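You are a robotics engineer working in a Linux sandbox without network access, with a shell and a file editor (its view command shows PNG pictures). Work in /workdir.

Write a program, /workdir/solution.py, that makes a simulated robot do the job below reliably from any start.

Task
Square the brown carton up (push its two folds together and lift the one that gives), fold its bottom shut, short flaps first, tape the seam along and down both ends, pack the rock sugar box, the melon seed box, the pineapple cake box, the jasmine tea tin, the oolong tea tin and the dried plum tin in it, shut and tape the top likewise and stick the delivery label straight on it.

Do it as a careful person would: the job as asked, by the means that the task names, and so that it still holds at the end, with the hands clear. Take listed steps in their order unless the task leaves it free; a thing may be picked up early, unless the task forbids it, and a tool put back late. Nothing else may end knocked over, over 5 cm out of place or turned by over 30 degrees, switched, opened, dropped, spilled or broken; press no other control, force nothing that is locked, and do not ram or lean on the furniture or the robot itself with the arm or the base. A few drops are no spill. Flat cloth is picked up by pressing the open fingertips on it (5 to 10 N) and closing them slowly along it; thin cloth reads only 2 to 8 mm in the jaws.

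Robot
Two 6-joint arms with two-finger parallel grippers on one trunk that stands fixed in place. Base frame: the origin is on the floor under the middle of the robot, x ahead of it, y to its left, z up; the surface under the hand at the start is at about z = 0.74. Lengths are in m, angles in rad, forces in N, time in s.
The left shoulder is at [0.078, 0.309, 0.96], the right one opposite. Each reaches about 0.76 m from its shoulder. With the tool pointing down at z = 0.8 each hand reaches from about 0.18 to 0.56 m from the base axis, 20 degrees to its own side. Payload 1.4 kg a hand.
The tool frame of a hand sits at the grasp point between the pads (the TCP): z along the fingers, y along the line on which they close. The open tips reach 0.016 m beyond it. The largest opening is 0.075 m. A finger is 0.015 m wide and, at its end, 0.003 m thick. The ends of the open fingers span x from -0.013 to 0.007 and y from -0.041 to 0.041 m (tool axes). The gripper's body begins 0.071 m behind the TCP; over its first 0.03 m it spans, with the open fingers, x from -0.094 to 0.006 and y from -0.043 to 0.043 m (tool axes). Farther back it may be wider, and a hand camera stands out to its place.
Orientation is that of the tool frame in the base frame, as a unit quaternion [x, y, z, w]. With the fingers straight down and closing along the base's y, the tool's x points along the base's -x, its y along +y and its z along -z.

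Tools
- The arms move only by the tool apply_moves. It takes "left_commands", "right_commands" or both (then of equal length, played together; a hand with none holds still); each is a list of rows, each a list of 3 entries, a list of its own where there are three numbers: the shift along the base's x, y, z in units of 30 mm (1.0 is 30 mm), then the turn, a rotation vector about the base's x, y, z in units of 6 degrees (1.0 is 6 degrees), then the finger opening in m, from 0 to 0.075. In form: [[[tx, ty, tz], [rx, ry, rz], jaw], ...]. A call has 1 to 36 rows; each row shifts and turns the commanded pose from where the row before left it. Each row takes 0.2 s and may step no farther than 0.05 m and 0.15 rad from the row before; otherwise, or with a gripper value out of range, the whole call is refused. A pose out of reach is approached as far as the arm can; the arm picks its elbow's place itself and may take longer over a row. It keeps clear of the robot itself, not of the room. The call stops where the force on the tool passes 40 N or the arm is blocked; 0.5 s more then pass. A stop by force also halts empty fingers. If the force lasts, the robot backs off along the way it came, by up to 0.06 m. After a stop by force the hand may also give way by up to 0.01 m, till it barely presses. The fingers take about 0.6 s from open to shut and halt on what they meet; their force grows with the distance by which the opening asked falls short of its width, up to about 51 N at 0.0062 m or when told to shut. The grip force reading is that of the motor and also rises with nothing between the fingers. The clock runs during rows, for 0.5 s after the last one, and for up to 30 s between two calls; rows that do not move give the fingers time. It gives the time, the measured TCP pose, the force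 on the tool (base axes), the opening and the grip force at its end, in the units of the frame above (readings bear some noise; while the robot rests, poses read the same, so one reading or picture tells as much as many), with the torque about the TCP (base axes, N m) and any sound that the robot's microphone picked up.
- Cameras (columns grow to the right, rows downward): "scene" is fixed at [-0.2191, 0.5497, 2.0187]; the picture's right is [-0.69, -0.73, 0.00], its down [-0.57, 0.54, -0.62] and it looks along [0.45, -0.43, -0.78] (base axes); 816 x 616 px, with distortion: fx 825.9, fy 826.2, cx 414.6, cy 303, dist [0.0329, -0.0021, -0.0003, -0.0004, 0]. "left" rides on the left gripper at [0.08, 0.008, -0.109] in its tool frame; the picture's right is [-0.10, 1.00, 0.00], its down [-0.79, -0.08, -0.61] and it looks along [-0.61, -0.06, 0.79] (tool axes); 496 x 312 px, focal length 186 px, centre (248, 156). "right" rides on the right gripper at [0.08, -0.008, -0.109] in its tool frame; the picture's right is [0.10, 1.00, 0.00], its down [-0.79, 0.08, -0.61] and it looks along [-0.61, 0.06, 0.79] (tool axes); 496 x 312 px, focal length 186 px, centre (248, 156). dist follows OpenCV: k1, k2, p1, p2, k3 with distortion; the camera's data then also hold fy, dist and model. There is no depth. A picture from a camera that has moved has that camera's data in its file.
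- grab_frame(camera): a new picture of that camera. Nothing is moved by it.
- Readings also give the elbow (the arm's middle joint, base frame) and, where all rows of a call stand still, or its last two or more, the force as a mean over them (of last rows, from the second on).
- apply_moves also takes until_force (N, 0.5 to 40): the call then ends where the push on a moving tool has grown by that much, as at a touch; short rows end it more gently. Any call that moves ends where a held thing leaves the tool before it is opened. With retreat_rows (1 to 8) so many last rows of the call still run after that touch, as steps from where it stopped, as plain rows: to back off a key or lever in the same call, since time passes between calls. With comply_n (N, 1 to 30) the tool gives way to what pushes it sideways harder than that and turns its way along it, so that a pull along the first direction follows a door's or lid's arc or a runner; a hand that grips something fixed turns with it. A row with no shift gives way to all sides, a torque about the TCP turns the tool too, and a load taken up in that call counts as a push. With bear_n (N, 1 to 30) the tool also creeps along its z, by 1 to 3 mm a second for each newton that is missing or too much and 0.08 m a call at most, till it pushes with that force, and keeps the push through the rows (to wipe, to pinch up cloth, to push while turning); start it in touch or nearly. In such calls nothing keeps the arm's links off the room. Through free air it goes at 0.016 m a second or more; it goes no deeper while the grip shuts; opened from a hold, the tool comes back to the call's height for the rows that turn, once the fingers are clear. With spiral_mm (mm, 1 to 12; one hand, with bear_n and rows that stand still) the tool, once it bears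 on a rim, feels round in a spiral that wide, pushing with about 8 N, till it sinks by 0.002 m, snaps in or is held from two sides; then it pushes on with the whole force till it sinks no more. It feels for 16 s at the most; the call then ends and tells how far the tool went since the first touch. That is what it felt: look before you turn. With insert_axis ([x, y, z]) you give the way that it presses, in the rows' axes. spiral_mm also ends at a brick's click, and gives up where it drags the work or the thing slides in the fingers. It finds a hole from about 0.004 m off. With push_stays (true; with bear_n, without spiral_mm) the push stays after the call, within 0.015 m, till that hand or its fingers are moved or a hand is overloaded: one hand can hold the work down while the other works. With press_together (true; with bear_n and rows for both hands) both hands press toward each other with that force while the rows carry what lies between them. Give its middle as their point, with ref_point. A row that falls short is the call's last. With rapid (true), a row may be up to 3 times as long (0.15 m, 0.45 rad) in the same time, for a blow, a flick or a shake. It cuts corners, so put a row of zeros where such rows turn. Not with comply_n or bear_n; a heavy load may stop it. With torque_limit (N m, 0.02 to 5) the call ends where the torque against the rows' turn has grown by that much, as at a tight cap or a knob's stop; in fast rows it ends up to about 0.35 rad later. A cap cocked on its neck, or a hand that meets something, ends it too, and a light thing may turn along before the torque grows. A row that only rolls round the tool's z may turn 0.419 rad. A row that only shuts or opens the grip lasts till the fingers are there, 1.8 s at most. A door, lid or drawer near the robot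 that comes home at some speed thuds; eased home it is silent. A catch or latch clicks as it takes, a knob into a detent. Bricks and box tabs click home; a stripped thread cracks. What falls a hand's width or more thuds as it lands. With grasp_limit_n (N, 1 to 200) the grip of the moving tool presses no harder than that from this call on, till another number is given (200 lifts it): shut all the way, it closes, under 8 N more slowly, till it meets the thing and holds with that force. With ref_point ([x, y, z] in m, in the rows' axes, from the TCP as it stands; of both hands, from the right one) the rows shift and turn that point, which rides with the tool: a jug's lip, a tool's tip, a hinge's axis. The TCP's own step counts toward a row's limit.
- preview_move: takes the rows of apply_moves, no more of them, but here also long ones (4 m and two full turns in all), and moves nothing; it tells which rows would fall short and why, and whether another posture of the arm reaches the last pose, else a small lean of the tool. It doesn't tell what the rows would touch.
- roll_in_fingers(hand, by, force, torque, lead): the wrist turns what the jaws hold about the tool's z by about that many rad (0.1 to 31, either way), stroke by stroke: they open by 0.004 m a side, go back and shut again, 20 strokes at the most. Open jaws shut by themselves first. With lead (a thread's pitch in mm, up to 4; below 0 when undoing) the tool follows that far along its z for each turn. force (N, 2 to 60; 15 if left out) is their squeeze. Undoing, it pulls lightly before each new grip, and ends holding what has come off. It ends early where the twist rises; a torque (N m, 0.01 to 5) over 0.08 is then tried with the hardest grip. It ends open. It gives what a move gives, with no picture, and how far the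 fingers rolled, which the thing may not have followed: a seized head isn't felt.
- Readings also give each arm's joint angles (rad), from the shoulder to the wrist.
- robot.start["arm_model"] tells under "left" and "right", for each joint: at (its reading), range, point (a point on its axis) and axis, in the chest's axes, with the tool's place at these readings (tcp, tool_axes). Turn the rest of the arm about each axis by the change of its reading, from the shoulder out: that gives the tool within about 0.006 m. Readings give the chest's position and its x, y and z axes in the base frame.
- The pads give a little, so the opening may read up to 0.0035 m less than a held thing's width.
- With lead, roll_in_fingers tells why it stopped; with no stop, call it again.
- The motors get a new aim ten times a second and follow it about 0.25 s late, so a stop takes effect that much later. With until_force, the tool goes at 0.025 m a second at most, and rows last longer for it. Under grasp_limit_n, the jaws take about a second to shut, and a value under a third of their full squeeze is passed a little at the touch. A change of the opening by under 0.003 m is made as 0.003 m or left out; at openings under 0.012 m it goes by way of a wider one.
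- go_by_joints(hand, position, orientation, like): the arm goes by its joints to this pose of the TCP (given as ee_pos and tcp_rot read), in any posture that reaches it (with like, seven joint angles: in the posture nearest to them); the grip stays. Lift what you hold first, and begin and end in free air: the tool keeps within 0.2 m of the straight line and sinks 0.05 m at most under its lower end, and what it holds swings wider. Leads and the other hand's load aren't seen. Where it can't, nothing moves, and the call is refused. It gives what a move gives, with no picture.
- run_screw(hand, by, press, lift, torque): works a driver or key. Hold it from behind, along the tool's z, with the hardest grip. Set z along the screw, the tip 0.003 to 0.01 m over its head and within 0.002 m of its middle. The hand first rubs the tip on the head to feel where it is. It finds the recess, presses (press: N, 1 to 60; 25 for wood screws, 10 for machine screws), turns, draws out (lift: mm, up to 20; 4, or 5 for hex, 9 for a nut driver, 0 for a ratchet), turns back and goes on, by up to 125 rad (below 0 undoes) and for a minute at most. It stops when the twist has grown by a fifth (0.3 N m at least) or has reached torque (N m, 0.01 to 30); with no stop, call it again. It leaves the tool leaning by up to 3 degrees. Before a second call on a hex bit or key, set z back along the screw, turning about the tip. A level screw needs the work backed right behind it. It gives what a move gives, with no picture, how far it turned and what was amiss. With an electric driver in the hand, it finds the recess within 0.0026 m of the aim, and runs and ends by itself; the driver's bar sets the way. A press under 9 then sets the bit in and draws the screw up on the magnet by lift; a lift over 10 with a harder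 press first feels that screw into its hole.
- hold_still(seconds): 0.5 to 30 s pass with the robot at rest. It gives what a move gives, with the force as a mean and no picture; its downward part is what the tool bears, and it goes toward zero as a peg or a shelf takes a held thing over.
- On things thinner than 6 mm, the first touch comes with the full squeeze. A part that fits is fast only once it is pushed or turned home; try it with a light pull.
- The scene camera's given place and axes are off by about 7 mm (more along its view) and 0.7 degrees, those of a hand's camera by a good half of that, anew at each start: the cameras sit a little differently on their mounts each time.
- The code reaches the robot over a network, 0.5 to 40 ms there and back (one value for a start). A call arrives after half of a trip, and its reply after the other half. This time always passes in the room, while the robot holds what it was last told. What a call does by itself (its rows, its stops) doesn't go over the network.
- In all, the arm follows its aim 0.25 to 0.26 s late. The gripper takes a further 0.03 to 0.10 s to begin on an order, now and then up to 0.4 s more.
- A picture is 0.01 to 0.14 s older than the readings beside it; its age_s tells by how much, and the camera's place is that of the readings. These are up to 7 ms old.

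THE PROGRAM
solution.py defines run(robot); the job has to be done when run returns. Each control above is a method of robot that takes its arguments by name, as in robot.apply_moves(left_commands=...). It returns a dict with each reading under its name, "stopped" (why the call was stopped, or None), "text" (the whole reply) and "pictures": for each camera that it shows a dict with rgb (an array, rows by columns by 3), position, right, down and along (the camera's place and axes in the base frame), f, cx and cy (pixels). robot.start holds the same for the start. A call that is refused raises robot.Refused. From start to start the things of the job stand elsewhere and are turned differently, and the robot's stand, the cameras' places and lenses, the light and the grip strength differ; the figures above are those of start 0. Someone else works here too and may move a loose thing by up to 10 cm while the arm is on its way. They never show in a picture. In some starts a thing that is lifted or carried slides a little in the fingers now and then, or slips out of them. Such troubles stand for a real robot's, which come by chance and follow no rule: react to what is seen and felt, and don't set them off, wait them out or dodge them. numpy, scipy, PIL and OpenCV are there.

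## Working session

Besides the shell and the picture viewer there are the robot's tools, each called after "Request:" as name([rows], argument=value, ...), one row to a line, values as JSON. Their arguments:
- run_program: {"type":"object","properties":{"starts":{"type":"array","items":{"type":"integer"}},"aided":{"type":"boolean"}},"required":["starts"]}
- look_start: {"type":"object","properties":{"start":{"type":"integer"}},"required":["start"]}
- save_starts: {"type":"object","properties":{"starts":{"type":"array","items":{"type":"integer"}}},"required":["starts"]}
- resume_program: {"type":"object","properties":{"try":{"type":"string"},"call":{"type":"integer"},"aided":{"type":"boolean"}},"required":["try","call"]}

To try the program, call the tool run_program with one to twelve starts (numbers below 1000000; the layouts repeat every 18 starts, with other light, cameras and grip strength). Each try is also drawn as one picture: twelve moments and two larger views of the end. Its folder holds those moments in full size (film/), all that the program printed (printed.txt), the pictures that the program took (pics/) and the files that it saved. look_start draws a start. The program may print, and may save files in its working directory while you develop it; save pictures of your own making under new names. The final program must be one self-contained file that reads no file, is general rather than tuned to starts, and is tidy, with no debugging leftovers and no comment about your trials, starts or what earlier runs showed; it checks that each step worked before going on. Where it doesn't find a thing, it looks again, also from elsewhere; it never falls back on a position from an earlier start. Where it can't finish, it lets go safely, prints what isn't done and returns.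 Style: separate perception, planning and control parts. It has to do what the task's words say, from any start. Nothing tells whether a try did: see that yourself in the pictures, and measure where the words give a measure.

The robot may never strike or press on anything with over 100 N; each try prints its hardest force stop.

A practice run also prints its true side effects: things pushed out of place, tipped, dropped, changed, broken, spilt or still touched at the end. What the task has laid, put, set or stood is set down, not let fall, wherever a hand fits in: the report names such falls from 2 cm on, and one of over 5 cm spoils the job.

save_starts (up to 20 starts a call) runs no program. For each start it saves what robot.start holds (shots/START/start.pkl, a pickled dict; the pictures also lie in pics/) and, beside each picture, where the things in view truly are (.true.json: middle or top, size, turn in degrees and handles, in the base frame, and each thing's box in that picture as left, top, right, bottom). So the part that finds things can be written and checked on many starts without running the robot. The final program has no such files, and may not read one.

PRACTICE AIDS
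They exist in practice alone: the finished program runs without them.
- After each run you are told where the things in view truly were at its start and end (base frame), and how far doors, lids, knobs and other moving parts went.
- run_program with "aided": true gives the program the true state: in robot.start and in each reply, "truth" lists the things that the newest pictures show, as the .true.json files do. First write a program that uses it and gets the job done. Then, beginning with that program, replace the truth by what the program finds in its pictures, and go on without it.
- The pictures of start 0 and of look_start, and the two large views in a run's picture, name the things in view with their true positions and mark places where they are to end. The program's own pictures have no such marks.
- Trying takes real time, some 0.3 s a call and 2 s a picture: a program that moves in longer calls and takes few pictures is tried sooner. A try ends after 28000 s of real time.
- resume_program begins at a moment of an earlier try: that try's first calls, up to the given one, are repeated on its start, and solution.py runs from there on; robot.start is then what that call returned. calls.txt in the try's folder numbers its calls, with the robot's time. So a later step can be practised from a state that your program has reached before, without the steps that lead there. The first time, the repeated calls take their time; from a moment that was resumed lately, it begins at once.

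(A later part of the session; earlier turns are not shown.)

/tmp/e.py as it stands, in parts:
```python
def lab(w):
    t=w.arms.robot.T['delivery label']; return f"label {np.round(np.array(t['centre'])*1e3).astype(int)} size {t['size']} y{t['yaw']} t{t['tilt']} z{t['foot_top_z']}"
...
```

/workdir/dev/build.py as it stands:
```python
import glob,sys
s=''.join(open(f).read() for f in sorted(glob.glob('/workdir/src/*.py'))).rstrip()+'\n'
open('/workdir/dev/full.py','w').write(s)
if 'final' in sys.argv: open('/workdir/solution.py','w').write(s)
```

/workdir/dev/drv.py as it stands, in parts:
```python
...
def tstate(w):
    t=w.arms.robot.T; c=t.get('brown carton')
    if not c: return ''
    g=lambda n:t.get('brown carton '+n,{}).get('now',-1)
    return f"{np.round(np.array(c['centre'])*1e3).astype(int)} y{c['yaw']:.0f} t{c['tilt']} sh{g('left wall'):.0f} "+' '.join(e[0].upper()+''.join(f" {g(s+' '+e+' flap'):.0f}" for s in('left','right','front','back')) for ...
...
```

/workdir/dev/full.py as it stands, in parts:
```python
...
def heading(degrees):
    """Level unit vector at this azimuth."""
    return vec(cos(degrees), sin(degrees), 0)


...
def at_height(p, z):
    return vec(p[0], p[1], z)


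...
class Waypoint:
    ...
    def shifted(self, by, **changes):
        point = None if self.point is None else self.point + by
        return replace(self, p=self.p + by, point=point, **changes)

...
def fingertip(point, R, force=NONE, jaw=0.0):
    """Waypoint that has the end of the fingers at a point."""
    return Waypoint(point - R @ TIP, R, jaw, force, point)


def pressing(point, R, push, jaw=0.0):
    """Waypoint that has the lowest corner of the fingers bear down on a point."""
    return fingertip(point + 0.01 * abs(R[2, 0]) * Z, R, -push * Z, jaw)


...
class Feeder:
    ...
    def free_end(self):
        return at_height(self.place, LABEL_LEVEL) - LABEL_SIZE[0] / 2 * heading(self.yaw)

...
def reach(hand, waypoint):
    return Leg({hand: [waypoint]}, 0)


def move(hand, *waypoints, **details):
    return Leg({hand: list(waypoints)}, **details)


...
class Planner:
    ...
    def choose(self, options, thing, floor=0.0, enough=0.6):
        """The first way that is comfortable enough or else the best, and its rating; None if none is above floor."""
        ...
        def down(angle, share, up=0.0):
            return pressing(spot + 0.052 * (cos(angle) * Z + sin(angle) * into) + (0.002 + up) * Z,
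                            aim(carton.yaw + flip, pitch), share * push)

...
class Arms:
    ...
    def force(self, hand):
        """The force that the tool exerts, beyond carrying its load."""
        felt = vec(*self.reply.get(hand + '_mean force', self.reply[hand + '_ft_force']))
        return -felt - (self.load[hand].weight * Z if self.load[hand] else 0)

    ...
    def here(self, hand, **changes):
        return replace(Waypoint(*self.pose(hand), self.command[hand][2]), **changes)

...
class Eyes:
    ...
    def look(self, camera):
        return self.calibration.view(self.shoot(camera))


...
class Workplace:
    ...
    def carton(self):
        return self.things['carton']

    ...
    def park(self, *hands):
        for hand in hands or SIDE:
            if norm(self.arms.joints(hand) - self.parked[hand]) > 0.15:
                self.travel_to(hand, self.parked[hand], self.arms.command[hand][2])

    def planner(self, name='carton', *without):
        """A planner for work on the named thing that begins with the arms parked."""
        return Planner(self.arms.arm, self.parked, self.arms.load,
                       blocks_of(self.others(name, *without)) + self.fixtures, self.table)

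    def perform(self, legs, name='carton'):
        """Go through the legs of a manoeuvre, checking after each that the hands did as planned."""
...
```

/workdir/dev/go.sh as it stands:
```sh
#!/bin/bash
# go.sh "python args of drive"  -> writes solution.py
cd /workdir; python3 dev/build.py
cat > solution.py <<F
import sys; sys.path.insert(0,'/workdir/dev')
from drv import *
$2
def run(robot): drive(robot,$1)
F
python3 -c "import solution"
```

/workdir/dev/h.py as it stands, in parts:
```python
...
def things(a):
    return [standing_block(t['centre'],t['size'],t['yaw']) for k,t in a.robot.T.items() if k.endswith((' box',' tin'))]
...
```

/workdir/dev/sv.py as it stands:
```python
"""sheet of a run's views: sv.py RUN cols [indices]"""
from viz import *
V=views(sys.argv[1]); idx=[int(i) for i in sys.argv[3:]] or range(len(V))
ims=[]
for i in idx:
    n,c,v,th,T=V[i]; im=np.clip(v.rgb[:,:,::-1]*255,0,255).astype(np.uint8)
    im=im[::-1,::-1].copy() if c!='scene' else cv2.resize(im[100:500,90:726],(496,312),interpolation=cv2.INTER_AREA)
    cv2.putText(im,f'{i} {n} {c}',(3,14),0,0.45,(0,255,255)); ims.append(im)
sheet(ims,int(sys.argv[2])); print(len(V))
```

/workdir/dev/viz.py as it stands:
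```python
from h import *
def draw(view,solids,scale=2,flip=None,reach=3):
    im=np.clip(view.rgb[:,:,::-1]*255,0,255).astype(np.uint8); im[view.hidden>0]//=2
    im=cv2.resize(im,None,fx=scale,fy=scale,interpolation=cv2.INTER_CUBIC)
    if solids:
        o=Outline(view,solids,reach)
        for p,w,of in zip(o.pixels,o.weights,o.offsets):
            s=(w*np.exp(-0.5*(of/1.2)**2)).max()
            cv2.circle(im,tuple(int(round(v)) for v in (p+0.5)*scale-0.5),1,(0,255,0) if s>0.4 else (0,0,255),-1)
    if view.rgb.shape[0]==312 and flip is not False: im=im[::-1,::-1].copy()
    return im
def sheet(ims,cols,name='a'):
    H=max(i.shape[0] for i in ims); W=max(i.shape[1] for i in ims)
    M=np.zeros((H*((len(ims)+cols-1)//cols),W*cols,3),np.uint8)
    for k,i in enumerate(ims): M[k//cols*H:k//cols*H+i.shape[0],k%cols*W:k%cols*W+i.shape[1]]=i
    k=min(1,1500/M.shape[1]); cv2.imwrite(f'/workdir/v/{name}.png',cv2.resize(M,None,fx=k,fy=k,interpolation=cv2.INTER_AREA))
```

View /workdir/v/a.png

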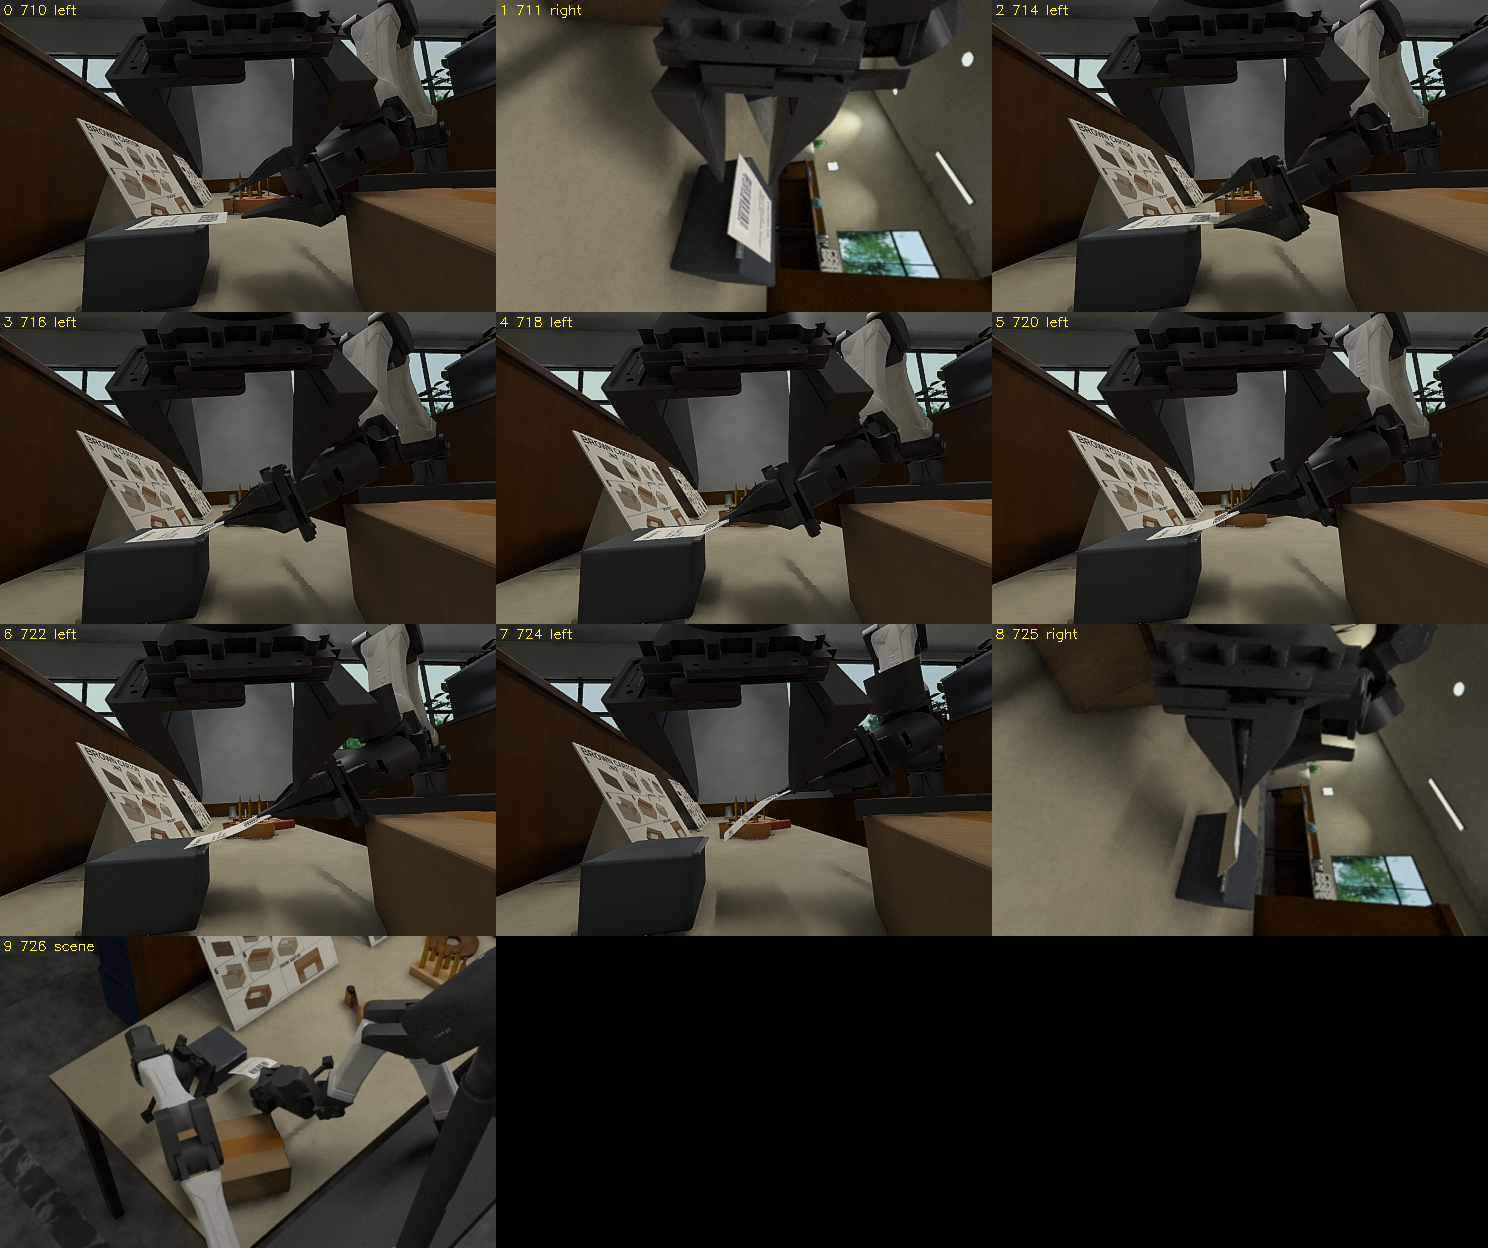

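```bash
cd /workdir; cat > src/f6_label.py <<'E'
# ======================================================================================
# Planning: the label
# ======================================================================================

LABEL_HELD = 0.017      # of its length, between the fingers
LABEL_OFF_SEAM = 0.03


def label_grasp(feeder, pitch, roll):
    """The fingers round the label's free end, one over it and one under it."""
    return fingertip(feeder.free_end() + LABEL_HELD * heading(feeder.yaw), aim(feeder.yaw, pitch, roll), jaw=0.035)


def laying_label(carton, hand, roll):
    """Ways to lay the held label on the carton, far end first, and to let go while the other hand holds it down."""
    other = OTHER[hand]
    for half, flip, (swing, steep) in itertools.product((-1, 1), (0, 180), itertools.product((180, 135, 225, 90, 270), (75, 55))):
        onward, middle = heading(carton.yaw + flip), carton.top() + half * LABEL_OFF_SEAM * carton.across

        def holding(ahead, up, jaw=0.0):
            tip = middle + (ahead + LABEL_HELD - LABEL_SIZE[0] / 2) * onward + up * Z
            return fingertip(tip, aim(carton.yaw + flip, 26, roll), jaw=jaw)

        def dab(ahead, push, up=0.0):
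            return pressing(middle + ahead * onward + up * Z, aim(carton.yaw + flip + swing, steep), push)

        yield [reach(hand, holding(0.025, 0.09)), move(hand, holding(0.025, 0.07), exact=True),
               move(hand, holding(0.024, 0.055), holding(0.012, 0.035), holding(0.004, 0.018), holding(0, 0.007), rows=3),
               reach(other, dab(0.035, 0, 0.06)),
               move(other, dab(0.035, 0, 0.01), dab(0.035, 6), dab(0.035, 6), dab(0.035, 0, 0.01),
                    dab(0.01, 0, 0.01), dab(0.01, 7), rows=3),
               move(hand, holding(0, 0.01, 0.01), rows=4),
               move(hand, holding(-0.03, 0.012, 0.01), holding(-0.05, 0.02, 0.01), speed=0.04),
               move(hand, holding(-0.06, 0.06, 0.01)),
               move(other, dab(0.01, 0), dab(0.01, 0, 0.06), rows=3)]


E
cat >> /tmp/e.py <<'E'
def exp3(w,a):
    t=a.robot.T['brown carton']; w.things['carton']=replace(w.carton,place=at_height(vec(*t['centre'])-0.0763*heading(t['yaw']+90),TABLE),yaw=t['yaw'])
    w.things['feeder']=replace(w.things['feeder'],loaded=False)
    w.park(LEFT); a.go(RIGHT,a.here(RIGHT).shifted(0.06*Z))
    legs,r=w.planner().choose(laying_label(w.carton,RIGHT,-90),w.carton); print(r)
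    for i,leg in enumerate(legs):
        w.perform([leg]); w.eyes.look(RIGHT if i<3 else LEFT); print(i,lab(w),a.force(LEFT).round(),a.force(RIGHT).round(),a.sounds[-1:])
        if i in (2,7): w.eyes.look(SCENE)
    w.park(); w.eyes.look(SCENE); print(w.carton.top())
E
dev/go.sh "[exp3],'078_start0/exp2',verbose=1" "$(cat /tmp/e.py)"
```

```text
(no output)
```

Request:
resume_program(try="078_start0", call=726, aided=true)

```text
start 0: the program ran to its end; ended at 1580 s after 26 calls; force stops 0; side effects: none; picture: runs/079_start0/film.png
truly, at the start (base frame, m): brown carton middle [0.411, -0.158, 0.742], turned -86.0 degrees; rock sugar box middle [0.603, 0.145, 0.758], turned 8.0 degrees; brown carton inside top [0.366, -0.162, 0.818], turned -86.0 degrees; melon seed box middle [0.45, 0.15, 0.759], turned 157.0 degrees; pineapple cake box middle [0.66, -0.007, 0.755], turned -118.0 degrees; jasmine tea tin middle [0.34, 0.171, 0.76], turned -101.0 degrees; oolong tea tin middle [0.47, 0.046, 0.76], turned 104.0 degrees; dried plum tin middle [0.544, 0.015, 0.757], turned -81.0 degrees; delivery label middle [0.629, -0.14, 0.815], turned -90.0 degrees; brown carton front bottom flap middle [0.322, -0.165, 0.742], turned to 0.0 degrees (shut 90.0, open 0.0); brown carton left bottom flap middle [0.324, -0.13, 0.748], turned to 0.0 degrees (shut 90.0, open 0.0); brown carton back bottom flap middle [0.333, -0.314, 0.751], turned to 0.0 degrees (shut 90.0, open 0.0); brown carton left wall middle [0.408, -0.123, 0.748], turned to 2.0 degrees (shut 90.0, open 0.0); brown carton back wall middle [0.422, -0.308, 0.751], turned to 178.0 degrees (shut 90.0, open 0.0); brown carton front top flap middle [0.5, -0.152, 0.742], turned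 to 0.0 degrees (shut 90.0, open 0.0); brown carton left top flap middle [0.493, -0.117, 0.748], turned to 0.0 degrees (shut 90.0, open 0.0)
truly, at the end (base frame, m): brown carton middle [0.454, 0.015, 0.792], turned -118.0 degrees; delivery label middle [0.366, 0.073, 0.845], turned -28.0 degrees; red tape gun middle [0.434, -0.586, 0.769], turned 24.0 degrees
truly, parts that move: brown carton front bottom flap turns from 90 (shut) to 0 (open) degrees: 0 at the start, 0 to 0 on the way, 0 at the end; brown carton left bottom flap turns from 90 (shut) to 0 (open) degrees: 0 at the start, 0 to 0 on the way, 0 at the end; brown carton back bottom flap turns from 90 (shut) to 0 (open) degrees: 0 at the start, 0 to 0 on the way, 0 at the end; brown carton left wall turns from 90 (shut) to 0 (open) degrees: 2 at the start, 2 to 87.8 on the way, 87.8 at the end; brown carton back wall turns from 90 (shut) to 0 (open) degrees: 178 at the start, 92.2 to 178 on the way, 92.2 at the end; brown carton front top flap turns from 90 (shut) to 0 (open) degrees: 0 at the start, 0 to 90.2 on the way, 90.1 at the end; brown carton left top flap turns from 90 (shut) to 0 (open) degrees: 0 at the start, 0 to 89.9 on the way, 89.8 at the end; brown carton right top flap turns from 90 (shut) to 0 (open) degrees: 89.9 at the start, 89.8 to 89.9 on the way, 89.8 at the end
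0.624631890253422
0 label [378  83 908] size [0.076, 0.114, 0.0] y-29.0 t40 z[0.874, 0.943] [-1.  0. -0.] [ 0. -1.  2.] []
1 label [373  82 887] size [0.076, 0.114, 0.0] y-28.0 t41 z[0.853, 0.922] [-1. -0.  0.] [-0.  0. -1.] []
2 label [367  75 855] size [0.076, 0.114, 0.0] y-28.0 t3 z[0.845, 0.865] [ 0. -0. -0.] [ 0. -1.  0.] []
3 label [367  75 855] size [0.076, 0.114, 0.0] y-28.0 t3 z[0.845, 0.865] [-1. -0.  0.] [-1. -1. -0.] []
4 label [367  74 854] size [0.076, 0.114, 0.0] y-28.0 t2 z[0.845, 0.863] [-0.  0. -6.] [-2. -3.  0.] []
5 label [366  74 851] size [0.076, 0.114, 0.0] y-28.0 t1 z[0.845, 0.858] [ 0. -0. -5.] [ 1. -0.  2.] []
6 label [366  73 846] size [0.076, 0.114, 0.0] y-28.0 t1 z[0.845, 0.846] [ 0. -0. -6.] [ 0. -1.  1.] []
7 label [366  73 845] size [0.076, 0.114, 0.0] y-28.0 t1 z[0.845, 0.846] [-0. -0. -6.] [-1. -0.  2.] []
8 label [366  73 845] size [0.076, 0.114, 0.0] y-28.0 t0 z[0.845, 0.846] [ 0.  0. -0.] [-0.  0.  1.] []
[0.388 0.051 0.845]
exp3 call 752 cpu 1 [454  15 792] y-118 t90 sh88 B 90 90 90 90 T 90 90 90 90
```

```bash
cd /workdir; python3 dev/sv.py 079_start0 3 1 2 3 4 5 6 7 8 11
```

```text
12
```

View /workdir/v/a.png

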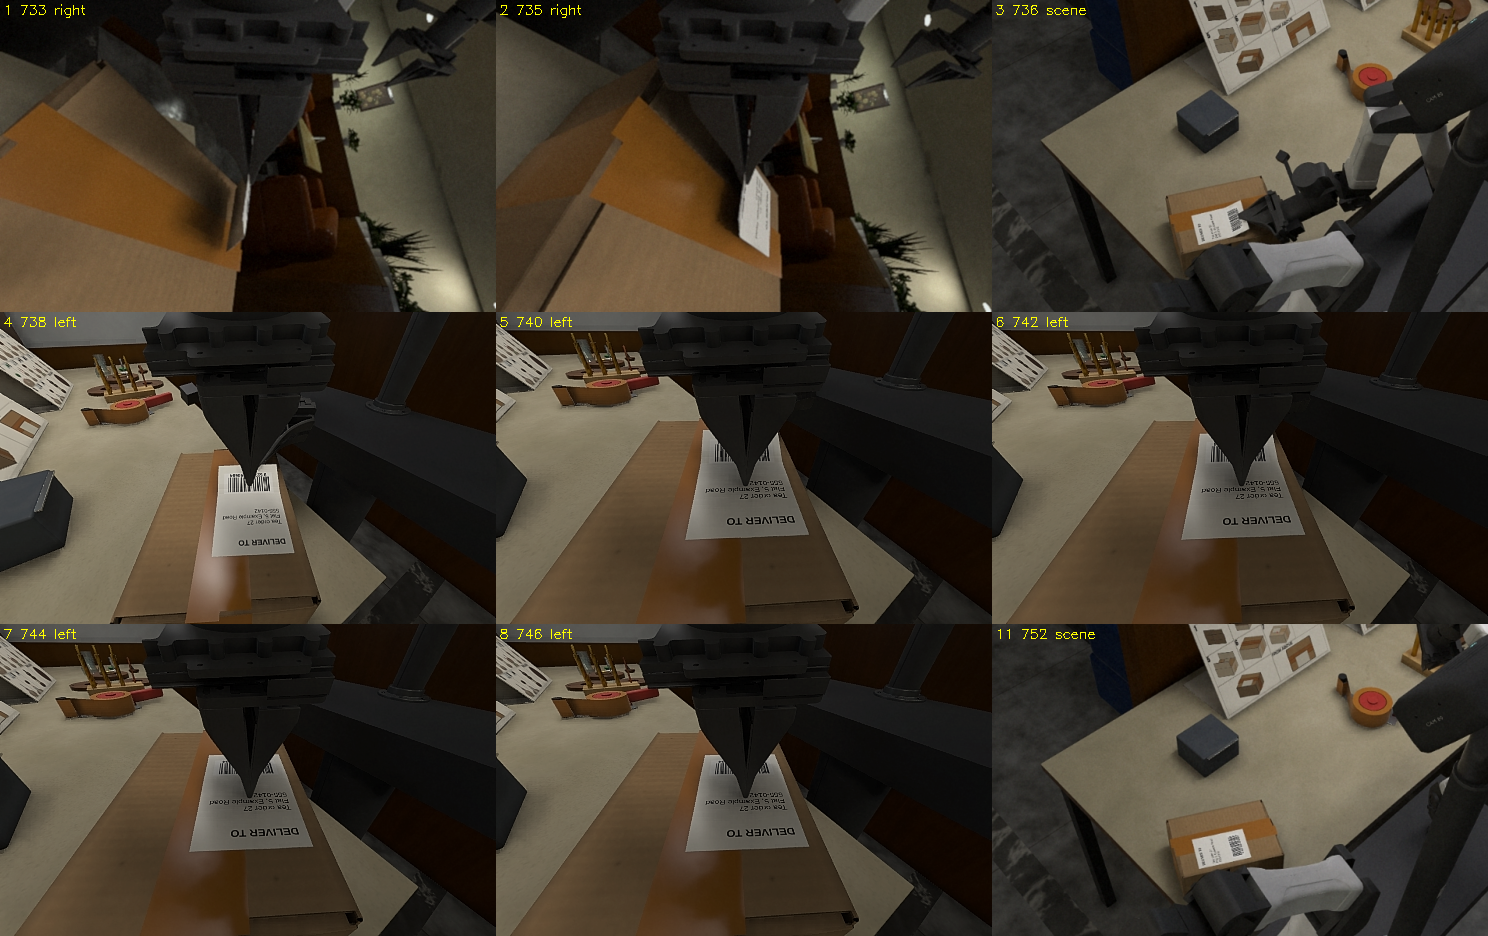

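```bash
cd /workdir
ls v | head -30; ls runs | head -12; ls runs/002_start0/pics runs/003_start0/pics 2>/dev/null | head -40
```

```text
a.png
m0.png
m1.png
m2.png
002_start0
003_start3
004_start3
005_start3
006_start3
007_start3
008_start3
009_start3
010_start15
011_start15
012_start0
013_start0
runs/002_start0/pics:
000_left.json
000_left.png
000_right.json
000_right.png
000_scene.json
000_scene.png
002_scene.json
002_scene.png
004_right.json
004_right.png
```

```bash
cd /workdir; cat src/d_vision.py
```

```text
# ======================================================================================
# Perception: pictures
# ======================================================================================

# Colours as (log red / green, log green / blue), from pale to deep, once the table has its own colour.
COLOURS = {'table': [(0.07, 0.19)], 'white': [(0.0, 0.02)], 'brown': [(0.23, 0.35), (0.38, 0.62), (0.44, 0.85)],
           'blue': [(-0.16, -0.21), (-0.7, -0.57)], 'yellow': [(0.14, 0.65), (0.26, 1.7)],
           'orange': [(0.44, 0.4), (0.64, 0.72), (0.76, 1.4)], 'green': [(-0.2, 0.22), (-0.62, 0.5)],
           'red': [(0.58, 0.1), (1.15, 0.14)], 'purple': [(0.17, -0.28), (0.45, -0.72)]}
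EDGE_BIAS = 0.5     # pixels by which the brighter side of an edge seems to spread


def chroma(rgb):
    logs = np.log(np.maximum(rgb, 0) + 0.015)
    return np.stack([logs[..., 0] - logs[..., 1], logs[..., 1] - logs[..., 2]], axis=-1)


@functools.cache
def colour_chart(colour):
    """For chromas from -2 to 2 in steps of 0.01: how surely each is the named colour."""
    grid = np.stack(np.mgrid[-200:201, -200:201], axis=-1) / 100
    distance = {}
    for name, line in COLOURS.items():
        shades = [shade for a, b in zip(line, line[1:]) for shade in np.linspace(a, b, 12)] or line
        distance[name] = np.min([np.linalg.norm(grid - shade, axis=-1) for shade in shades], axis=0)
    mine = distance.pop(colour)
    return np.clip(0.5 + (np.min(list(distance.values()), axis=0) - mine) / 0.12, 0, 1)


def likeness(rgb, colour):
    """How surely (0 to 1) each pixel has the named colour; the table has a brightness of about 0.5."""
    c, light = chroma(rgb), rgb.max(axis=-1)
    if colour == 'dark':
        return np.clip((0.36 - light) / 0.1, 0, 1) * np.clip(3.5 - 10 * np.linalg.norm(c + vec(0.03, 0.1), axis=-1), 0, 1)
    index = np.clip(100 * c + 200.5, 0, 400).astype(int)
    darkest = {'white': 0.6, 'table': 0.2}.get(colour, 0.06)
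    return colour_chart(colour)[index[..., 0], index[..., 1]] * np.clip(0.5 + 4 * (light / darkest - 1), 0, 1)


@dataclass
class View:
    """A colour-balanced picture with its camera; hidden marks the pixels that the robot may cover."""
    rgb: np.ndarray
    position: np.ndarray
    axes: np.ndarray
    focal: np.ndarray
    centre: np.ndarray
    lens: np.ndarray
    hidden: np.ndarray = None

    @classmethod
    def of(cls, picture):
        return cls(picture['rgb'].astype(np.float32) / 255, vec(*picture['position']),
                   np.column_stack([picture['right'], picture['down'], picture['along']]),
                   vec(picture['f'], picture.get('fy', picture['f'])), vec(picture['cx'], picture['cy']) - 0.5,
                   vec(*picture.get('dist', [0] * 5)), np.zeros(picture['rgb'].shape[:2], np.uint8))

    def depth(self, points):
        return (points - self.position) @ self.axes[:, 2]

    def project(self, points):
        local = (np.atleast_2d(points) - self.position) @ self.axes
        x, y = (local[:, :2] / np.maximum(local[:, 2:], 1e-3)).T
        if self.lens.any():
            k1, k2, p1, p2, k3 = self.lens
            r = np.minimum(x * x + y * y, 1.0)
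            gain = 1 + r * (k1 + r * (k2 + r * k3))
            x, y = x * gain + 2 * p1 * x * y + p2 * (r + 2 * x * x), y * gain + p1 * (r + 2 * y * y) + 2 * p2 * x * y
        return np.column_stack([x, y]) * self.focal + self.centre

    def rays(self, pixels):
        flat = (np.atleast_2d(pixels) - self.centre) / self.focal
        if self.lens.any():
            flat = cv2.undistortPoints(flat[:, None], np.eye(3), self.lens)[:, 0]
        rays = np.column_stack([flat, np.ones(len(flat))]) @ self.axes.T
        return rays / np.linalg.norm(rays, axis=1, keepdims=True)

    def on_level(self, pixels, z):
        rays = self.rays(pixels)
        return self.position + rays * (z - self.position[2]) / np.minimum(rays[:, 2:], -1e-3)

    def is_open(self, pixels):
        """Whether pixels lie in the picture and clear of the robot."""
        height, width = self.hidden.shape
        column, row = np.moveaxis(np.rint(np.clip(pixels, -1, 9999)).astype(int), -1, 0)
        inside = (column > 0) & (column < width - 1) & (row > 0) & (row < height - 1)
        return inside & (self.hidden[row * inside, column * inside] == 0)

    def shows(self, points):
        return (self.depth(points) > 0.03) & self.is_open(self.project(points))

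    def sample(self, pixels):
        """Colours at an array (rows, columns, 2) of pixel places."""
        return cv2.remap(self.rgb, pixels.astype(np.float32), None, cv2.INTER_LINEAR, borderMode=cv2.BORDER_REPLICATE)

    def hide(self, corners, border):
        """Mark as hidden what a convex body with these corners covers."""
        ahead = list(zip(corners, self.depth(corners) - 0.01))
        points = [p for p, d in ahead if d > 0]
        points += [p + (q - p) * d / (d - e) for p, d in ahead for q, e in ahead if d > 0 >= e]
        if points:
            hull = cv2.convexHull(self.project(np.array(points)).astype(np.int32))
            cv2.fillConvexPoly(self.hidden, hull, 1)
            cv2.polylines(self.hidden, [hull], True, 1, 2 * border)

    def hide_own_hand(self, p, R, jaw):
        for side in (1, -1):
            self.hide(p + (FINGER_CORNERS + jaw / 2 * Y) * vec(1, side, 1) @ R.T, 6)
        palm = Block(vec(-0.044, 0, -0.078), vec(0.051, max(0.045, jaw / 2 + 0.025), 0.02), np.eye(3))
        self.hide(p + palm.corners() @ R.T, 6)

    def hide_balls(self, balls):
        for ball, pixel, depth in zip(balls, self.project(balls[:, :3]), self.depth(balls[:, :3])):
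            if depth > ball[3] and np.abs(pixel).max() < 1500:
                radius = self.focal[0] * (ball[3] + 0.012) * (norm(ball[:3] - self.position) / depth) / depth
                cv2.circle(self.hidden, np.rint(pixel).astype(int).tolist(), int(radius), 1, -1)


def table_gains(view):
    """Factors for red, green and blue that give the table its standard colour, or None if too little shows."""
    spots = np.array([[x, y, TABLE] for x in np.arange(0.3, 0.72, 0.008) for y in np.arange(-0.6, 0.15, 0.008)])
    spots = spots[view.shows(spots)]
    if len(spots) < 400:
        return None
    rgb = view.sample(view.project(spots)[None])[0]
    c = chroma(rgb)
    near = (np.linalg.norm(c - COLOURS['table'][0], axis=1) < 0.2) & (rgb[:, 1] > 0.55 * np.percentile(rgb[:, 1], 70))
    if near.sum() < 250:
        return None
    usual = np.median(c[near], axis=0)
    for _ in range(5):
        usual = c[near & (np.linalg.norm(c - usual, axis=1) <= max(0.07, np.linalg.norm(c[near] - usual, axis=1).min()))].mean(axis=0)
    red, blue = COLOURS['table'][0] - usual
    green = np.median(rgb[near & (np.linalg.norm(c - usual, axis=1) < 0.1), 1])
    return (0.47 / green * np.exp(vec(red, 0, -blue))).astype(np.float32)


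# ======================================================================================
# Perception: fitting outlines
# ======================================================================================

class Outline:
    """Points on the outlines of some solids as a view shows them, with the picture's edges near each."""

    def __init__(self, view, solids, reach):
        owner, local, tangent = self._points(view, solids)
        self.owner, self.local = owner, local
        points = self.points(solids)
        rays = points - view.position
        distance = np.linalg.norm(rays, axis=1)
        keep = view.shows(points) & (points[:, 2] > TABLE - 0.004)
        for i, solid in enumerate(solids):
            keep &= (owner == i) | (solid.reach_of_rays(view.position, rays / distance[:, None]) > distance - 0.004)
        self.owner, self.local, points, tangent = owner[keep], local[keep], points[keep], tangent[keep]
        self.pixels = view.project(points)
        self.offsets, self.weights, self.normals = np.zeros((0, 4)), np.zeros((0, 4)), np.zeros((0, 2))
        if len(points):
            along = view.project(points + 1e-4 * tangent) - self.pixels
            self.normals = np.column_stack([along[:, 1], -along[:, 0]]) / np.linalg.norm(along, axis=1, keepdims=True)
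            middles = np.array([solid.middle for solid in solids])[self.owner]
            inward = view.project(points + 1e-3 * (middles - points)) - self.pixels
            self.normals *= -np.sign((inward * self.normals).sum(axis=1, keepdims=True))
            self._find_edges(view, solids, reach)

    @staticmethod
    def _points(view, solids):
        owner, local, tangent = [0], [NONE + 99], [X]
        for i, solid in enumerate(solids):
            shape, eye = solid.shape, (view.position - solid.middle) @ solid.axes
            facing = shape.normals @ eye > shape.offsets
            rim = shape.edges[facing[shape.edges[:, 2]] != facing[shape.edges[:, 3]]] if solid.colour else []
            for a, b, _, _ in rim:
                a, b = shape.corners[a], shape.corners[b]
                count = int(view.focal[0] * norm(np.cross(a - eye, b - eye)) / norm((a + b) / 2 - eye) ** 2 / 5 + 0.7)
                count = min(count, 40) if norm(b - a) > 1.2 * BOARD else 0
                owner += [i] * count
                local += [a + (b - a) * (k + 0.5) / count for k in range(count)]
                tangent += [solid.axes @ (b - a) / norm(b - a)] * count
        return np.array(owner), np.array(local), np.array(tangent)

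    def points(self, solids):
        axes = np.array([solid.axes for solid in solids])[self.owner]
        return np.array([solid.middle for solid in solids])[self.owner] + np.einsum('nij,nj->ni', axes, self.local)

    def _behind(self, view, solids):
        """For each point: whether its own colour lies beyond it, and whether that is the same flat face."""
        rays = view.rays(self.pixels + 3 * self.normals)
        reaches = np.array([solid.reach_of_rays(view.position, rays) for solid in solids])
        beyond, hit = reaches.argmin(axis=0), np.isfinite(reaches.min(axis=0))
        colours = np.array([str(solid.colour) for solid in solids])
        faces, middles = np.array([s.axes[:, 2] for s in solids]), np.array([s.middle for s in solids])
        alike = hit & (colours[beyond] == colours[self.owner])
        level = (np.abs((faces[beyond] * faces[self.owner]).sum(axis=1)) > 0.95) & (
            np.abs(((middles[beyond] - middles[self.owner]) * faces[self.owner]).sum(axis=1)) < 0.008)
        return colours[self.owner], alike, alike & level

    def _find_edges(self, view, solids, reach):
        """Keep, for each point, the four likeliest edges along its normal."""
        colours, inner, flush = self._behind(view, solids)
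        steps = np.arange(-reach - 4, reach + 5)
        line = self.pixels[:, None] + steps[:, None] * self.normals[:, None]
        side = self.normals[:, None, ::-1] * vec(1.3, -1.3)
        rgb = sum(view.sample(line + k * side) for k in (-1, 0, 1)) / 3
        own = np.zeros(rgb.shape[:2])
        for colour in set(colours):
            own[colours == colour] = likeness(rgb[colours == colour], colour)
        step = np.linalg.norm(rgb[:, 2:] - rgb[:, :-2], axis=-1) / ((rgb[:, 2:] + rgb[:, :-2]).mean(axis=-1) / 2 + 0.1)
        before, at, after = step[:, 2:-4], step[:, 3:-3], step[:, 4:-2]
        inside, outside = (own[:, :-8] + own[:, 1:-7] + own[:, 2:-6]) / 3, (own[:, 7:-1] + own[:, 8:]) / 2
        clear = view.is_open(line)
        weight = (np.clip(at / 0.12 - 0.25, 0, 1) * ((at >= before) & (at > after)) * clear[:, 2:-6] * clear[:, 6:-2]
                  * np.clip(1.5 * inside, 0, 1) * np.where(inner[:, None], 0.6 * outside, 1 - 0.9 * outside))
        offset = steps[4:-4] + 0.5 * (before - after) / np.minimum(before - 2 * at + after, -1e-6)
        offset += EDGE_BIAS * np.where(colours == 'white', -1, 1)[:, None]
        best = np.argsort(-weight * (1 - 0.3 * np.abs(steps[4:-4]) / reach), axis=1)[:, :4]
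        self.offsets = np.clip(np.take_along_axis(offset, best, 1), -reach - 1, reach + 1)[~flush]
        self.weights = np.take_along_axis(weight, best, 1)[~flush]
        self.owner, self.local, self.pixels, self.normals, self.inner = (
            a[~flush] for a in (self.owner, self.local, self.pixels, self.normals, inner))

    def share(self):
        """How much of it lies on edges of the picture."""
        return (self.weights * np.exp(-0.5 * (self.offsets / 1.2) ** 2)).max(axis=1).sum() / max(len(self.pixels), 12)

    def shifts(self, view, solids):
        """How far each point has moved along its normal, in pixels, with the view and solids changed."""
        return ((view.project(self.points(solids)) - self.pixels) * self.normals).sum(axis=1)


@dataclass
class Fit:
    values: np.ndarray
    spread: np.ndarray      # how far off each value may still be
    found: float            # how many outline points lie on an edge of the picture
    points: int

    @property
    def share(self):
        return self.found / max(self.points, 12)


def fit_outlines(scene, guess, spread, reaches=(16, 6, 3), tries=300, matched=None):
    """The values near guess for which scene(values), a list of (view, solids), best fits its pictures.

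    Outlines that have been matched to their edges already may be given for the first round.
    """
    guess, spread = np.asarray(guess, float), np.asarray(spread, float)
    size, chance = len(guess), np.random.default_rng(0)
    at, fit = np.zeros(size), Fit(guess, spread, 0, 0)
    for reach in reaches:
        outlines = matched or [Outline(view, solids, reach) for view, solids in scene(guess + at * spread)]
        matched = None
        offsets, weights = (np.vstack([getattr(o, name) for o in outlines]) for name in ('offsets', 'weights'))
        if len(offsets) < 6:
            break
        shifts = np.column_stack([np.concatenate([o.shifts(*seen) for o, seen in zip(outlines, scene(
            guess + (at + 0.01 * nudge) * spread))]) for nudge in np.eye(size, size + 1, 1).T])
        offsets, slopes = offsets - shifts[:, :1], (shifts[:, 1:] - shifts[:, :1]) / 0.01

        def support(step, width):
            return weights * np.exp(-0.5 * ((offsets - (step @ slopes.T)[..., None]) / width) ** 2)

        def worth(step, width):
            return 0.5 * support(step, width).max(axis=-1).sum(axis=-1) - 0.5 * ((at + step) ** 2).sum(axis=-1)

        def climb(step, width):
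            while True:
                for _ in range(4):
                    pull = support(step, width)
                    pull /= (pull.sum(axis=1, keepdims=True) + 0.15) * (2 * width ** 2)
                    normal = (slopes.T * pull.sum(axis=1)) @ slopes + np.eye(size)
                    step = np.linalg.solve(normal, slopes.T @ (pull * offsets).sum(axis=1) - at)
                if width <= 1:
                    return step, normal
                width = max(1.0, 0.6 * width)

        starts = [(np.zeros(size), reach / 2), (np.zeros(size), 1.5)]
        if tries and reach > 4:
            steps = chance.normal(0, 1, (tries, size))
            steps /= np.maximum(1, np.sqrt(((steps @ slopes.T) ** 2).mean(axis=1, keepdims=True)) / (0.7 * reach))
            starts += [(step, reach / 5) for step in steps[np.argsort(-worth(steps, reach / 5))[:4]]]
        step, normal = max((climb(*start) for start in starts), key=lambda result: worth(result[0], 1.2))
        at = at + step
        fit = Fit(guess + at * spread, spread * np.sqrt(np.diag(np.linalg.inv(normal))),
                  float(support(step, 1.2).max(axis=1).sum()), len(offsets))
    return fit
```

```bash
cd /workdir; cat src/d_wfind.py
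```

```text
# ======================================================================================
# Perception: finding things
# ======================================================================================

SCENE = 'scene'
SURE = 0.45         # share of an outline that has to lie on edges of the pictures


def placed(thing, values):
    return replace(thing, place=vec(values[0], values[1], thing.place[2]), yaw=values[2])


def hiding(things):
    return [replace(solid, colour=None) for solid in solids_of(things)]


def fit_thing(make, guess, spread, views, others):
    """The thing, made from values that begin with its place, whose outline fits best; and the fit.

    Each view is allowed a small error of its own, in height and in its line of sight.
    """
    cover, thing, size = hiding(others), make(guess), len(guess)

    def scene(values):
        solids = make(values).solids() + cover
        return [(replace(view, position=view.position + error[0] * Z, centre=view.centre + error[1:]), solids)
                for view, error in zip(views, values[size:].reshape(-1, 3))]

    views = [view for view in views if any(view.shows(solid.block().corners()).any() for solid in thing.solids())]
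    reach = max([view.focal[0] * 2 * spread[0] / norm(thing.place - view.position) for view in views] + [7])
    fit = fit_outlines(scene, [*guess] + [0, 0, 0] * len(views), [*spread] + [0.0015, 0.4, 0.4] * len(views),
                       (int(min(reach, 24)), 5, 3) if views else ())
    return make(fit.values), fit


def refine(thing, views, others=(), shift=0.012, spin=8.0):
    """The thing in the place nearby where its outline fits best, and the fit."""
    return fit_thing(functools.partial(placed, thing), [*thing.place[:2], thing.yaw], [shift, shift, spin], views, others)


def colour_spots(thing):
    """By colour: points spread over the solids of a thing and points on the table around it, about its place."""
    solids, spots = [s for s in placed(thing, NONE).solids() if s.colour and s.block().half[0] > 0.02], {}
    for solid in solids:
        half = solid.shape.corners.max(axis=0) * (0.75 if solid.block().is_round else 0.92)
        steps = [np.linspace(-h, h, min(6, max(2, round(h / 0.012)))) if h > 0.006 else [h] for h in half]
        steps[2] = steps[2][-1:] if solid.axes[2, 2] > 0.9 else steps[2]
        spots.setdefault(solid.colour, []).extend(solid.middle + solid.axes @ p for p in itertools.product(*steps))
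    corners = np.vstack([solid.block().corners() for solid in solids])
    around = [at_height(corners[(corners @ heading(a)).argmax()] + 0.025 * heading(a), TABLE) for a in range(15, 360, 30)]
    return {colour: (np.array(points[::1 + len(points) // 40]), np.array(around)) for colour, points in spots.items()}


def likely_places(thing, views, low, high, yaws, step):
    """The places (x, y, yaw) where the pictures show all the colours of a thing and not around it, best first."""
    grid = np.array(list(itertools.product(np.arange(low[0], high[0], step), np.arange(low[1], high[1], step), [0])))

    def mean_at(view, shown, spots):
        points = (grid[:, None] + spots).reshape(-1, 3)
        column, row = np.clip(view.project(points) + 1.5, 0, vec(*shown.shape[::-1]) - 1).astype(int).T
        return shown[row, column].reshape(len(grid), -1).mean(axis=1)

    by_colour = []
    for colour, (spots, around) in colour_spots(thing).items():
        by_colour.append(np.zeros((len(yaws), len(grid))))
        for view in views:
            own = likeness(view.rgb, colour)
            inside, outside = np.pad((own - 0.3) * (view.hidden == 0), 1), np.pad(own * (view.hidden == 0), 1)
            for i, R in enumerate(turn(Z, yaw) for yaw in yaws):
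                by_colour[-1][i] += mean_at(view, inside, spots @ R.T) - 0.7 * mean_at(view, outside, around @ R.T)
    scores = np.mean(by_colour, axis=0) + np.min(by_colour, axis=0)
    while scores.max() > 0.05:
        i, k = np.unravel_index(scores.argmax(), scores.shape)
        yield vec(grid[k, 0], grid[k, 1], yaws[i])
        scores[:, np.linalg.norm(grid - grid[k], axis=1) < 0.045] = 0


def search(thing, views, low, high, yaws, others=(), step=0.012):
    """Look for a thing anywhere between two corners; None if it isn't seen."""
    thing = replace(thing, place=TABLE * Z)
    spins = (-45, 0, 45, 90) if isinstance(thing, Good) and not thing.is_round else (0,)
    found = []
    for values in itertools.islice(likely_places(thing, views, low, high, yaws, step), 3):
        found += [refine(placed(thing, values + spin * Z), views, others, 0.012, 12) for spin in spins]
    found = [(candidate, fit) for candidate, fit in found if fit.share > SURE and not any(
        block.distance(candidate.place + 0.015 * Z) < 0.005 for block in blocks_of(others))]
    return max(found, key=lambda pair: pair[1].found * pair[1].share)[0] if found else None


def find_again(thing, views, others, shift=0.01, spin=5.0):
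    """The thing near its last place or, if it has been moved, a little way off; None if it isn't seen well."""
    found, fit = refine(thing, views, others, shift, spin)
    if fit.share < 0.65:
        yaws = thing.yaw + (np.zeros(1) if isinstance(thing, Good) else np.arange(-48, 49, 8))
        moved = search(thing, views, thing.place - 0.15, thing.place + 0.15, yaws, others)
        if moved is not None:
            found, fit = max((found, fit), refine(moved, views, others, 0.01, 5), key=lambda pair: pair[1].share)
    return found if fit.share > SURE and fit.found > 14 and fit.spread[:2].max() < 0.002 else None


def refine_carton(carton, views, others):
    """Like refine, but the carton's shear and the angles of its folded flaps are fitted as well."""
    if isinstance(carton, FlatCarton):
        return refine(carton, views, others)

    def make(values):
        return replace(placed(carton, values), shear=values[3], flaps=dict(zip(carton.flaps, np.minimum(values[4:8], 110))))

    rigid = carton.taped or max(carton.flaps.values()) > 30
    return fit_thing(make, [*carton.place[:2], carton.yaw, carton.shear, *carton.flaps.values()],
                     [0.012, 0.012, 5, 1 if rigid else 7] + [8 if 5 < angle < 88 else 2 for angle in carton.flaps.values()],
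                     views, others)


def find_carton(guesses, views, others):
    """The carton in the likeliest of several shapes, near their places or a little way off; None if it isn't seen."""
    def worth(pair):
        return pair[1].found * pair[1].share

    found, fit = max((refine_carton(guess, views, others) for guess in guesses), key=worth)
    if fit.share < SURE + 0.05:
        moved = [refine_carton(placed(guess, values), views, others) for guess in guesses
                 for values in itertools.islice(likely_places(guess, views, guess.place - 0.16, guess.place + 0.16,
                                                              guess.yaw + np.arange(-48, 49, 8), 0.016), 1)]
        found, fit = max([(found, fit)] + moved, key=worth)
    found, fit = refine_carton(found, views, others)
    return found if fit.share > SURE and fit.spread[:2].max() < 0.002 else None


def confirmed(things, views):
    """Those of the named things whose outlines the views bear out."""
    def is_seen(name):
        solids = things[name].solids() + hiding(thing for other, thing in things.items() if other != name)
        outlines = [Outline(view, solids, 3) for view in views]
        return sum(o.share() * len(o.pixels) for o in outlines) > SURE * sum(len(o.pixels) for o in outlines)

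    return {name: thing for name, thing in things.items() if is_seen(name)}


def find_on_table(views, known):
    """Add to the known things, by name, those that the views show."""
    wanted = [('carton', FlatCarton(NONE, 0), (0.2, -0.55), (0.7, 0.15), np.arange(-150, -29, 6), 0.02),
              ('gun', Gun(NONE, 0), (0.25, -0.85), (0.75, -0.25), np.arange(-180, 180, 12), 0.016),
              ('feeder', Feeder(NONE, 0), (0.4, -0.45), (0.9, 0.3), np.arange(-60, 61, 12), 0.014)]
    wanted += [(good.name, good, (0.15, -0.3), (0.9, 0.55), [0], 0.01) for good in GOODS]
    known = dict(known)
    for name, thing, low, high, yaws, step in wanted:
        thing = known.get(name) or search(thing, views, low, high, yaws, list(known.values()), step)
        if thing is not None:
            known[name] = thing
    return known


class TableMap:
    """Where the table is, and what stands on it apart from the known things."""
    LOW, CELL, SHAPE = vec(0.1, -0.95), 0.01, (85, 155)

    def __init__(self, views, things):
        cells = np.indices(self.SHAPE).reshape(2, -1).T
        spots = np.column_stack([self.LOW + self.CELL * cells, np.full(len(cells), TABLE)])
        solids = solids_of(things)
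        votes, seen = np.zeros(len(spots)), np.zeros(len(spots))
        for view in views:
            rays = spots - view.position
            clear = view.shows(spots) & (rays[:, 2] < -0.3 * np.linalg.norm(rays, axis=1))
            for solid in solids:
                clear[clear] = solid.reach_of_rays(view.position, rays[clear]) > 1
            rgb = view.sample(view.project(spots).reshape(*self.SHAPE, 2)).reshape(-1, 3)
            votes += clear * likeness(rgb, 'table') * (rgb.max(axis=1) < 0.68)
            seen += clear
        under = np.min([block.distance(spots) for block in blocks_of(things)], axis=0) < 0.025
        bare = ((votes > 0.45 * seen) | under).reshape(self.SHAPE).astype(np.uint8)
        bare = cv2.morphologyEx(bare, cv2.MORPH_OPEN, np.ones((4, 4), np.uint8))
        parts = cv2.connectedComponents(bare, connectivity=4)[1]
        top = parts == np.bincount(parts[under.reshape(self.SHAPE) & (parts > 0)]).argmax()
        self.top = cv2.fillConvexPoly(np.zeros_like(bare), cv2.convexHull(cv2.findNonZero(top.astype(np.uint8))), 1)
        taken = (seen.reshape(self.SHAPE) > 0) & (bare == 0) & (np.maximum.accumulate(
            cv2.erode(self.top, np.ones((7, 7), np.uint8)), axis=0) > 0)
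        self.taken = cv2.morphologyEx(taken.astype(np.uint8), cv2.MORPH_OPEN, np.ones((4, 4), np.uint8))
        self.room = cv2.distanceTransform(self.top, cv2.DIST_L2, 3) * self.CELL

    def room_at(self, points):
        """How far points are from the table's edge."""
        cells = np.rint((np.atleast_2d(points)[:, :2] - self.LOW) / self.CELL).astype(int)
        return self.room[tuple(np.clip(cells, 0, np.array(self.SHAPE) - 1).T)]

    def blocks(self, strip=6, height=0.3):
        """The unknown things, each reaching from its front to the far side of the table."""
        blocks = []
        for first in range(0, self.SHAPE[1] - strip, strip):
            rows = np.flatnonzero(self.taken[:, first:first + strip].sum(axis=1) >= strip / 2)
            if len(rows):
                front = self.LOW + self.CELL * vec(rows[0], first + strip / 2 - 0.5)
                blocks.append(standing_block(front + vec(0.3, 0), (0.6, strip * self.CELL, height)))
        return blocks


# ======================================================================================
# Perception: calibration
# ======================================================================================

@dataclass
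class Shot:
    """A picture with its camera as given, and the joint readings of the arm that carries it."""
    camera: str
    view: View
    joints: np.ndarray = None


class Calibration:
    """How the arms and the cameras truly stand: nine errors for each arm, then six for each camera."""
    SPREAD = np.concatenate([[0.015, 0.015, 0.015, 0.05, 0.04, 0.04, 0.004, 0.004, 0.004]] * 2
                            + [[0.004] * 3 + [0.005] * 3] * 2 + [[0.007, 0.007, 0.012] + [0.012] * 3])

    def __init__(self, values=np.zeros(len(SPREAD))):
        self.values = values
        self.arm = {LEFT: Arm(LEFT, values[:9]), RIGHT: Arm(RIGHT, values[9:18])}
        self.mount = dict(zip((LEFT, RIGHT, SCENE), values[18:].reshape(3, 6)))

    def view(self, shot):
        view, error = shot.view, self.mount[shot.camera]
        position, axes = view.position + view.axes @ error[:3], view.axes @ from_rotvec(error[3:])
        if shot.camera != SCENE:
            (p0, R0), (p, R) = ideal_pose(shot.camera, shot.joints), self.arm[shot.camera].pose(shot.joints)
            position, axes = p + R @ R0.T @ (position - p0), R @ R0.T @ axes
        return replace(view, position=position, axes=axes)


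def match_freely(view, solids, pivot):
    """The outline of solids, matched to a picture whose camera may be well off; None if there is no match."""
    def scene(values):
        E = from_rotvec(values[3:])
        return [(replace(view, position=pivot + values[:3] + E @ (view.position - pivot), axes=E @ view.axes), solids)]

    fit = fit_outlines(scene, np.zeros(6), [0.018] * 3 + [0.05] * 3, (32, 10, 4), 1500)
    return Outline(*scene(fit.values)[0], 3) if fit.share > 0.5 and fit.found > 25 else None


def calibrate(shots, things):
    """Fit the errors of the arms and cameras, and the places of the things, to all the pictures at once.

    Returns the calibration, the things and how many pictures of each camera agreed.
    """
    given, size = Calibration(), len(Calibration.SPREAD)
    solids = solids_of(things.values())
    matches = [(shot, Outline(shot.view, solids, 3) if shot.camera == SCENE else
                match_freely(given.view(shot), solids, ideal_pose(shot.camera, shot.joints)[0])) for shot in shots]
    matches = [(shot, outline) for shot, outline in matches if outline is not None]

    def unpack(values):
        return Calibration(values[:size]), {name: placed(thing, pose) for (name, thing), pose
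                                            in zip(things.items(), values[size:].reshape(-1, 3))}

    def scene_of(chosen):
        def scene(values):
            calibration, moved = unpack(values)
            solids = solids_of(moved.values())
            return [(calibration.view(shot), solids) for shot in chosen]
        return scene

    guess = np.concatenate([np.zeros(size)] + [[*thing.place[:2], thing.yaw] for thing in things.values()])
    spread = np.concatenate([Calibration.SPREAD] + [[0.03, 0.03, 10]] * len(things))
    used, outlines = zip(*matches)
    fit = fit_outlines(scene_of(used), guess, spread, (40, 6, 3, 3), 0, outlines)
    agreed = dict.fromkeys((LEFT, RIGHT, SCENE), 0)
    for shot, (view, solids) in zip(shots, scene_of(shots)(fit.values)):
        agreed[shot.camera] += int(Outline(view, solids, 3).share() > SURE)
    return *unpack(fit.values), agreed
```

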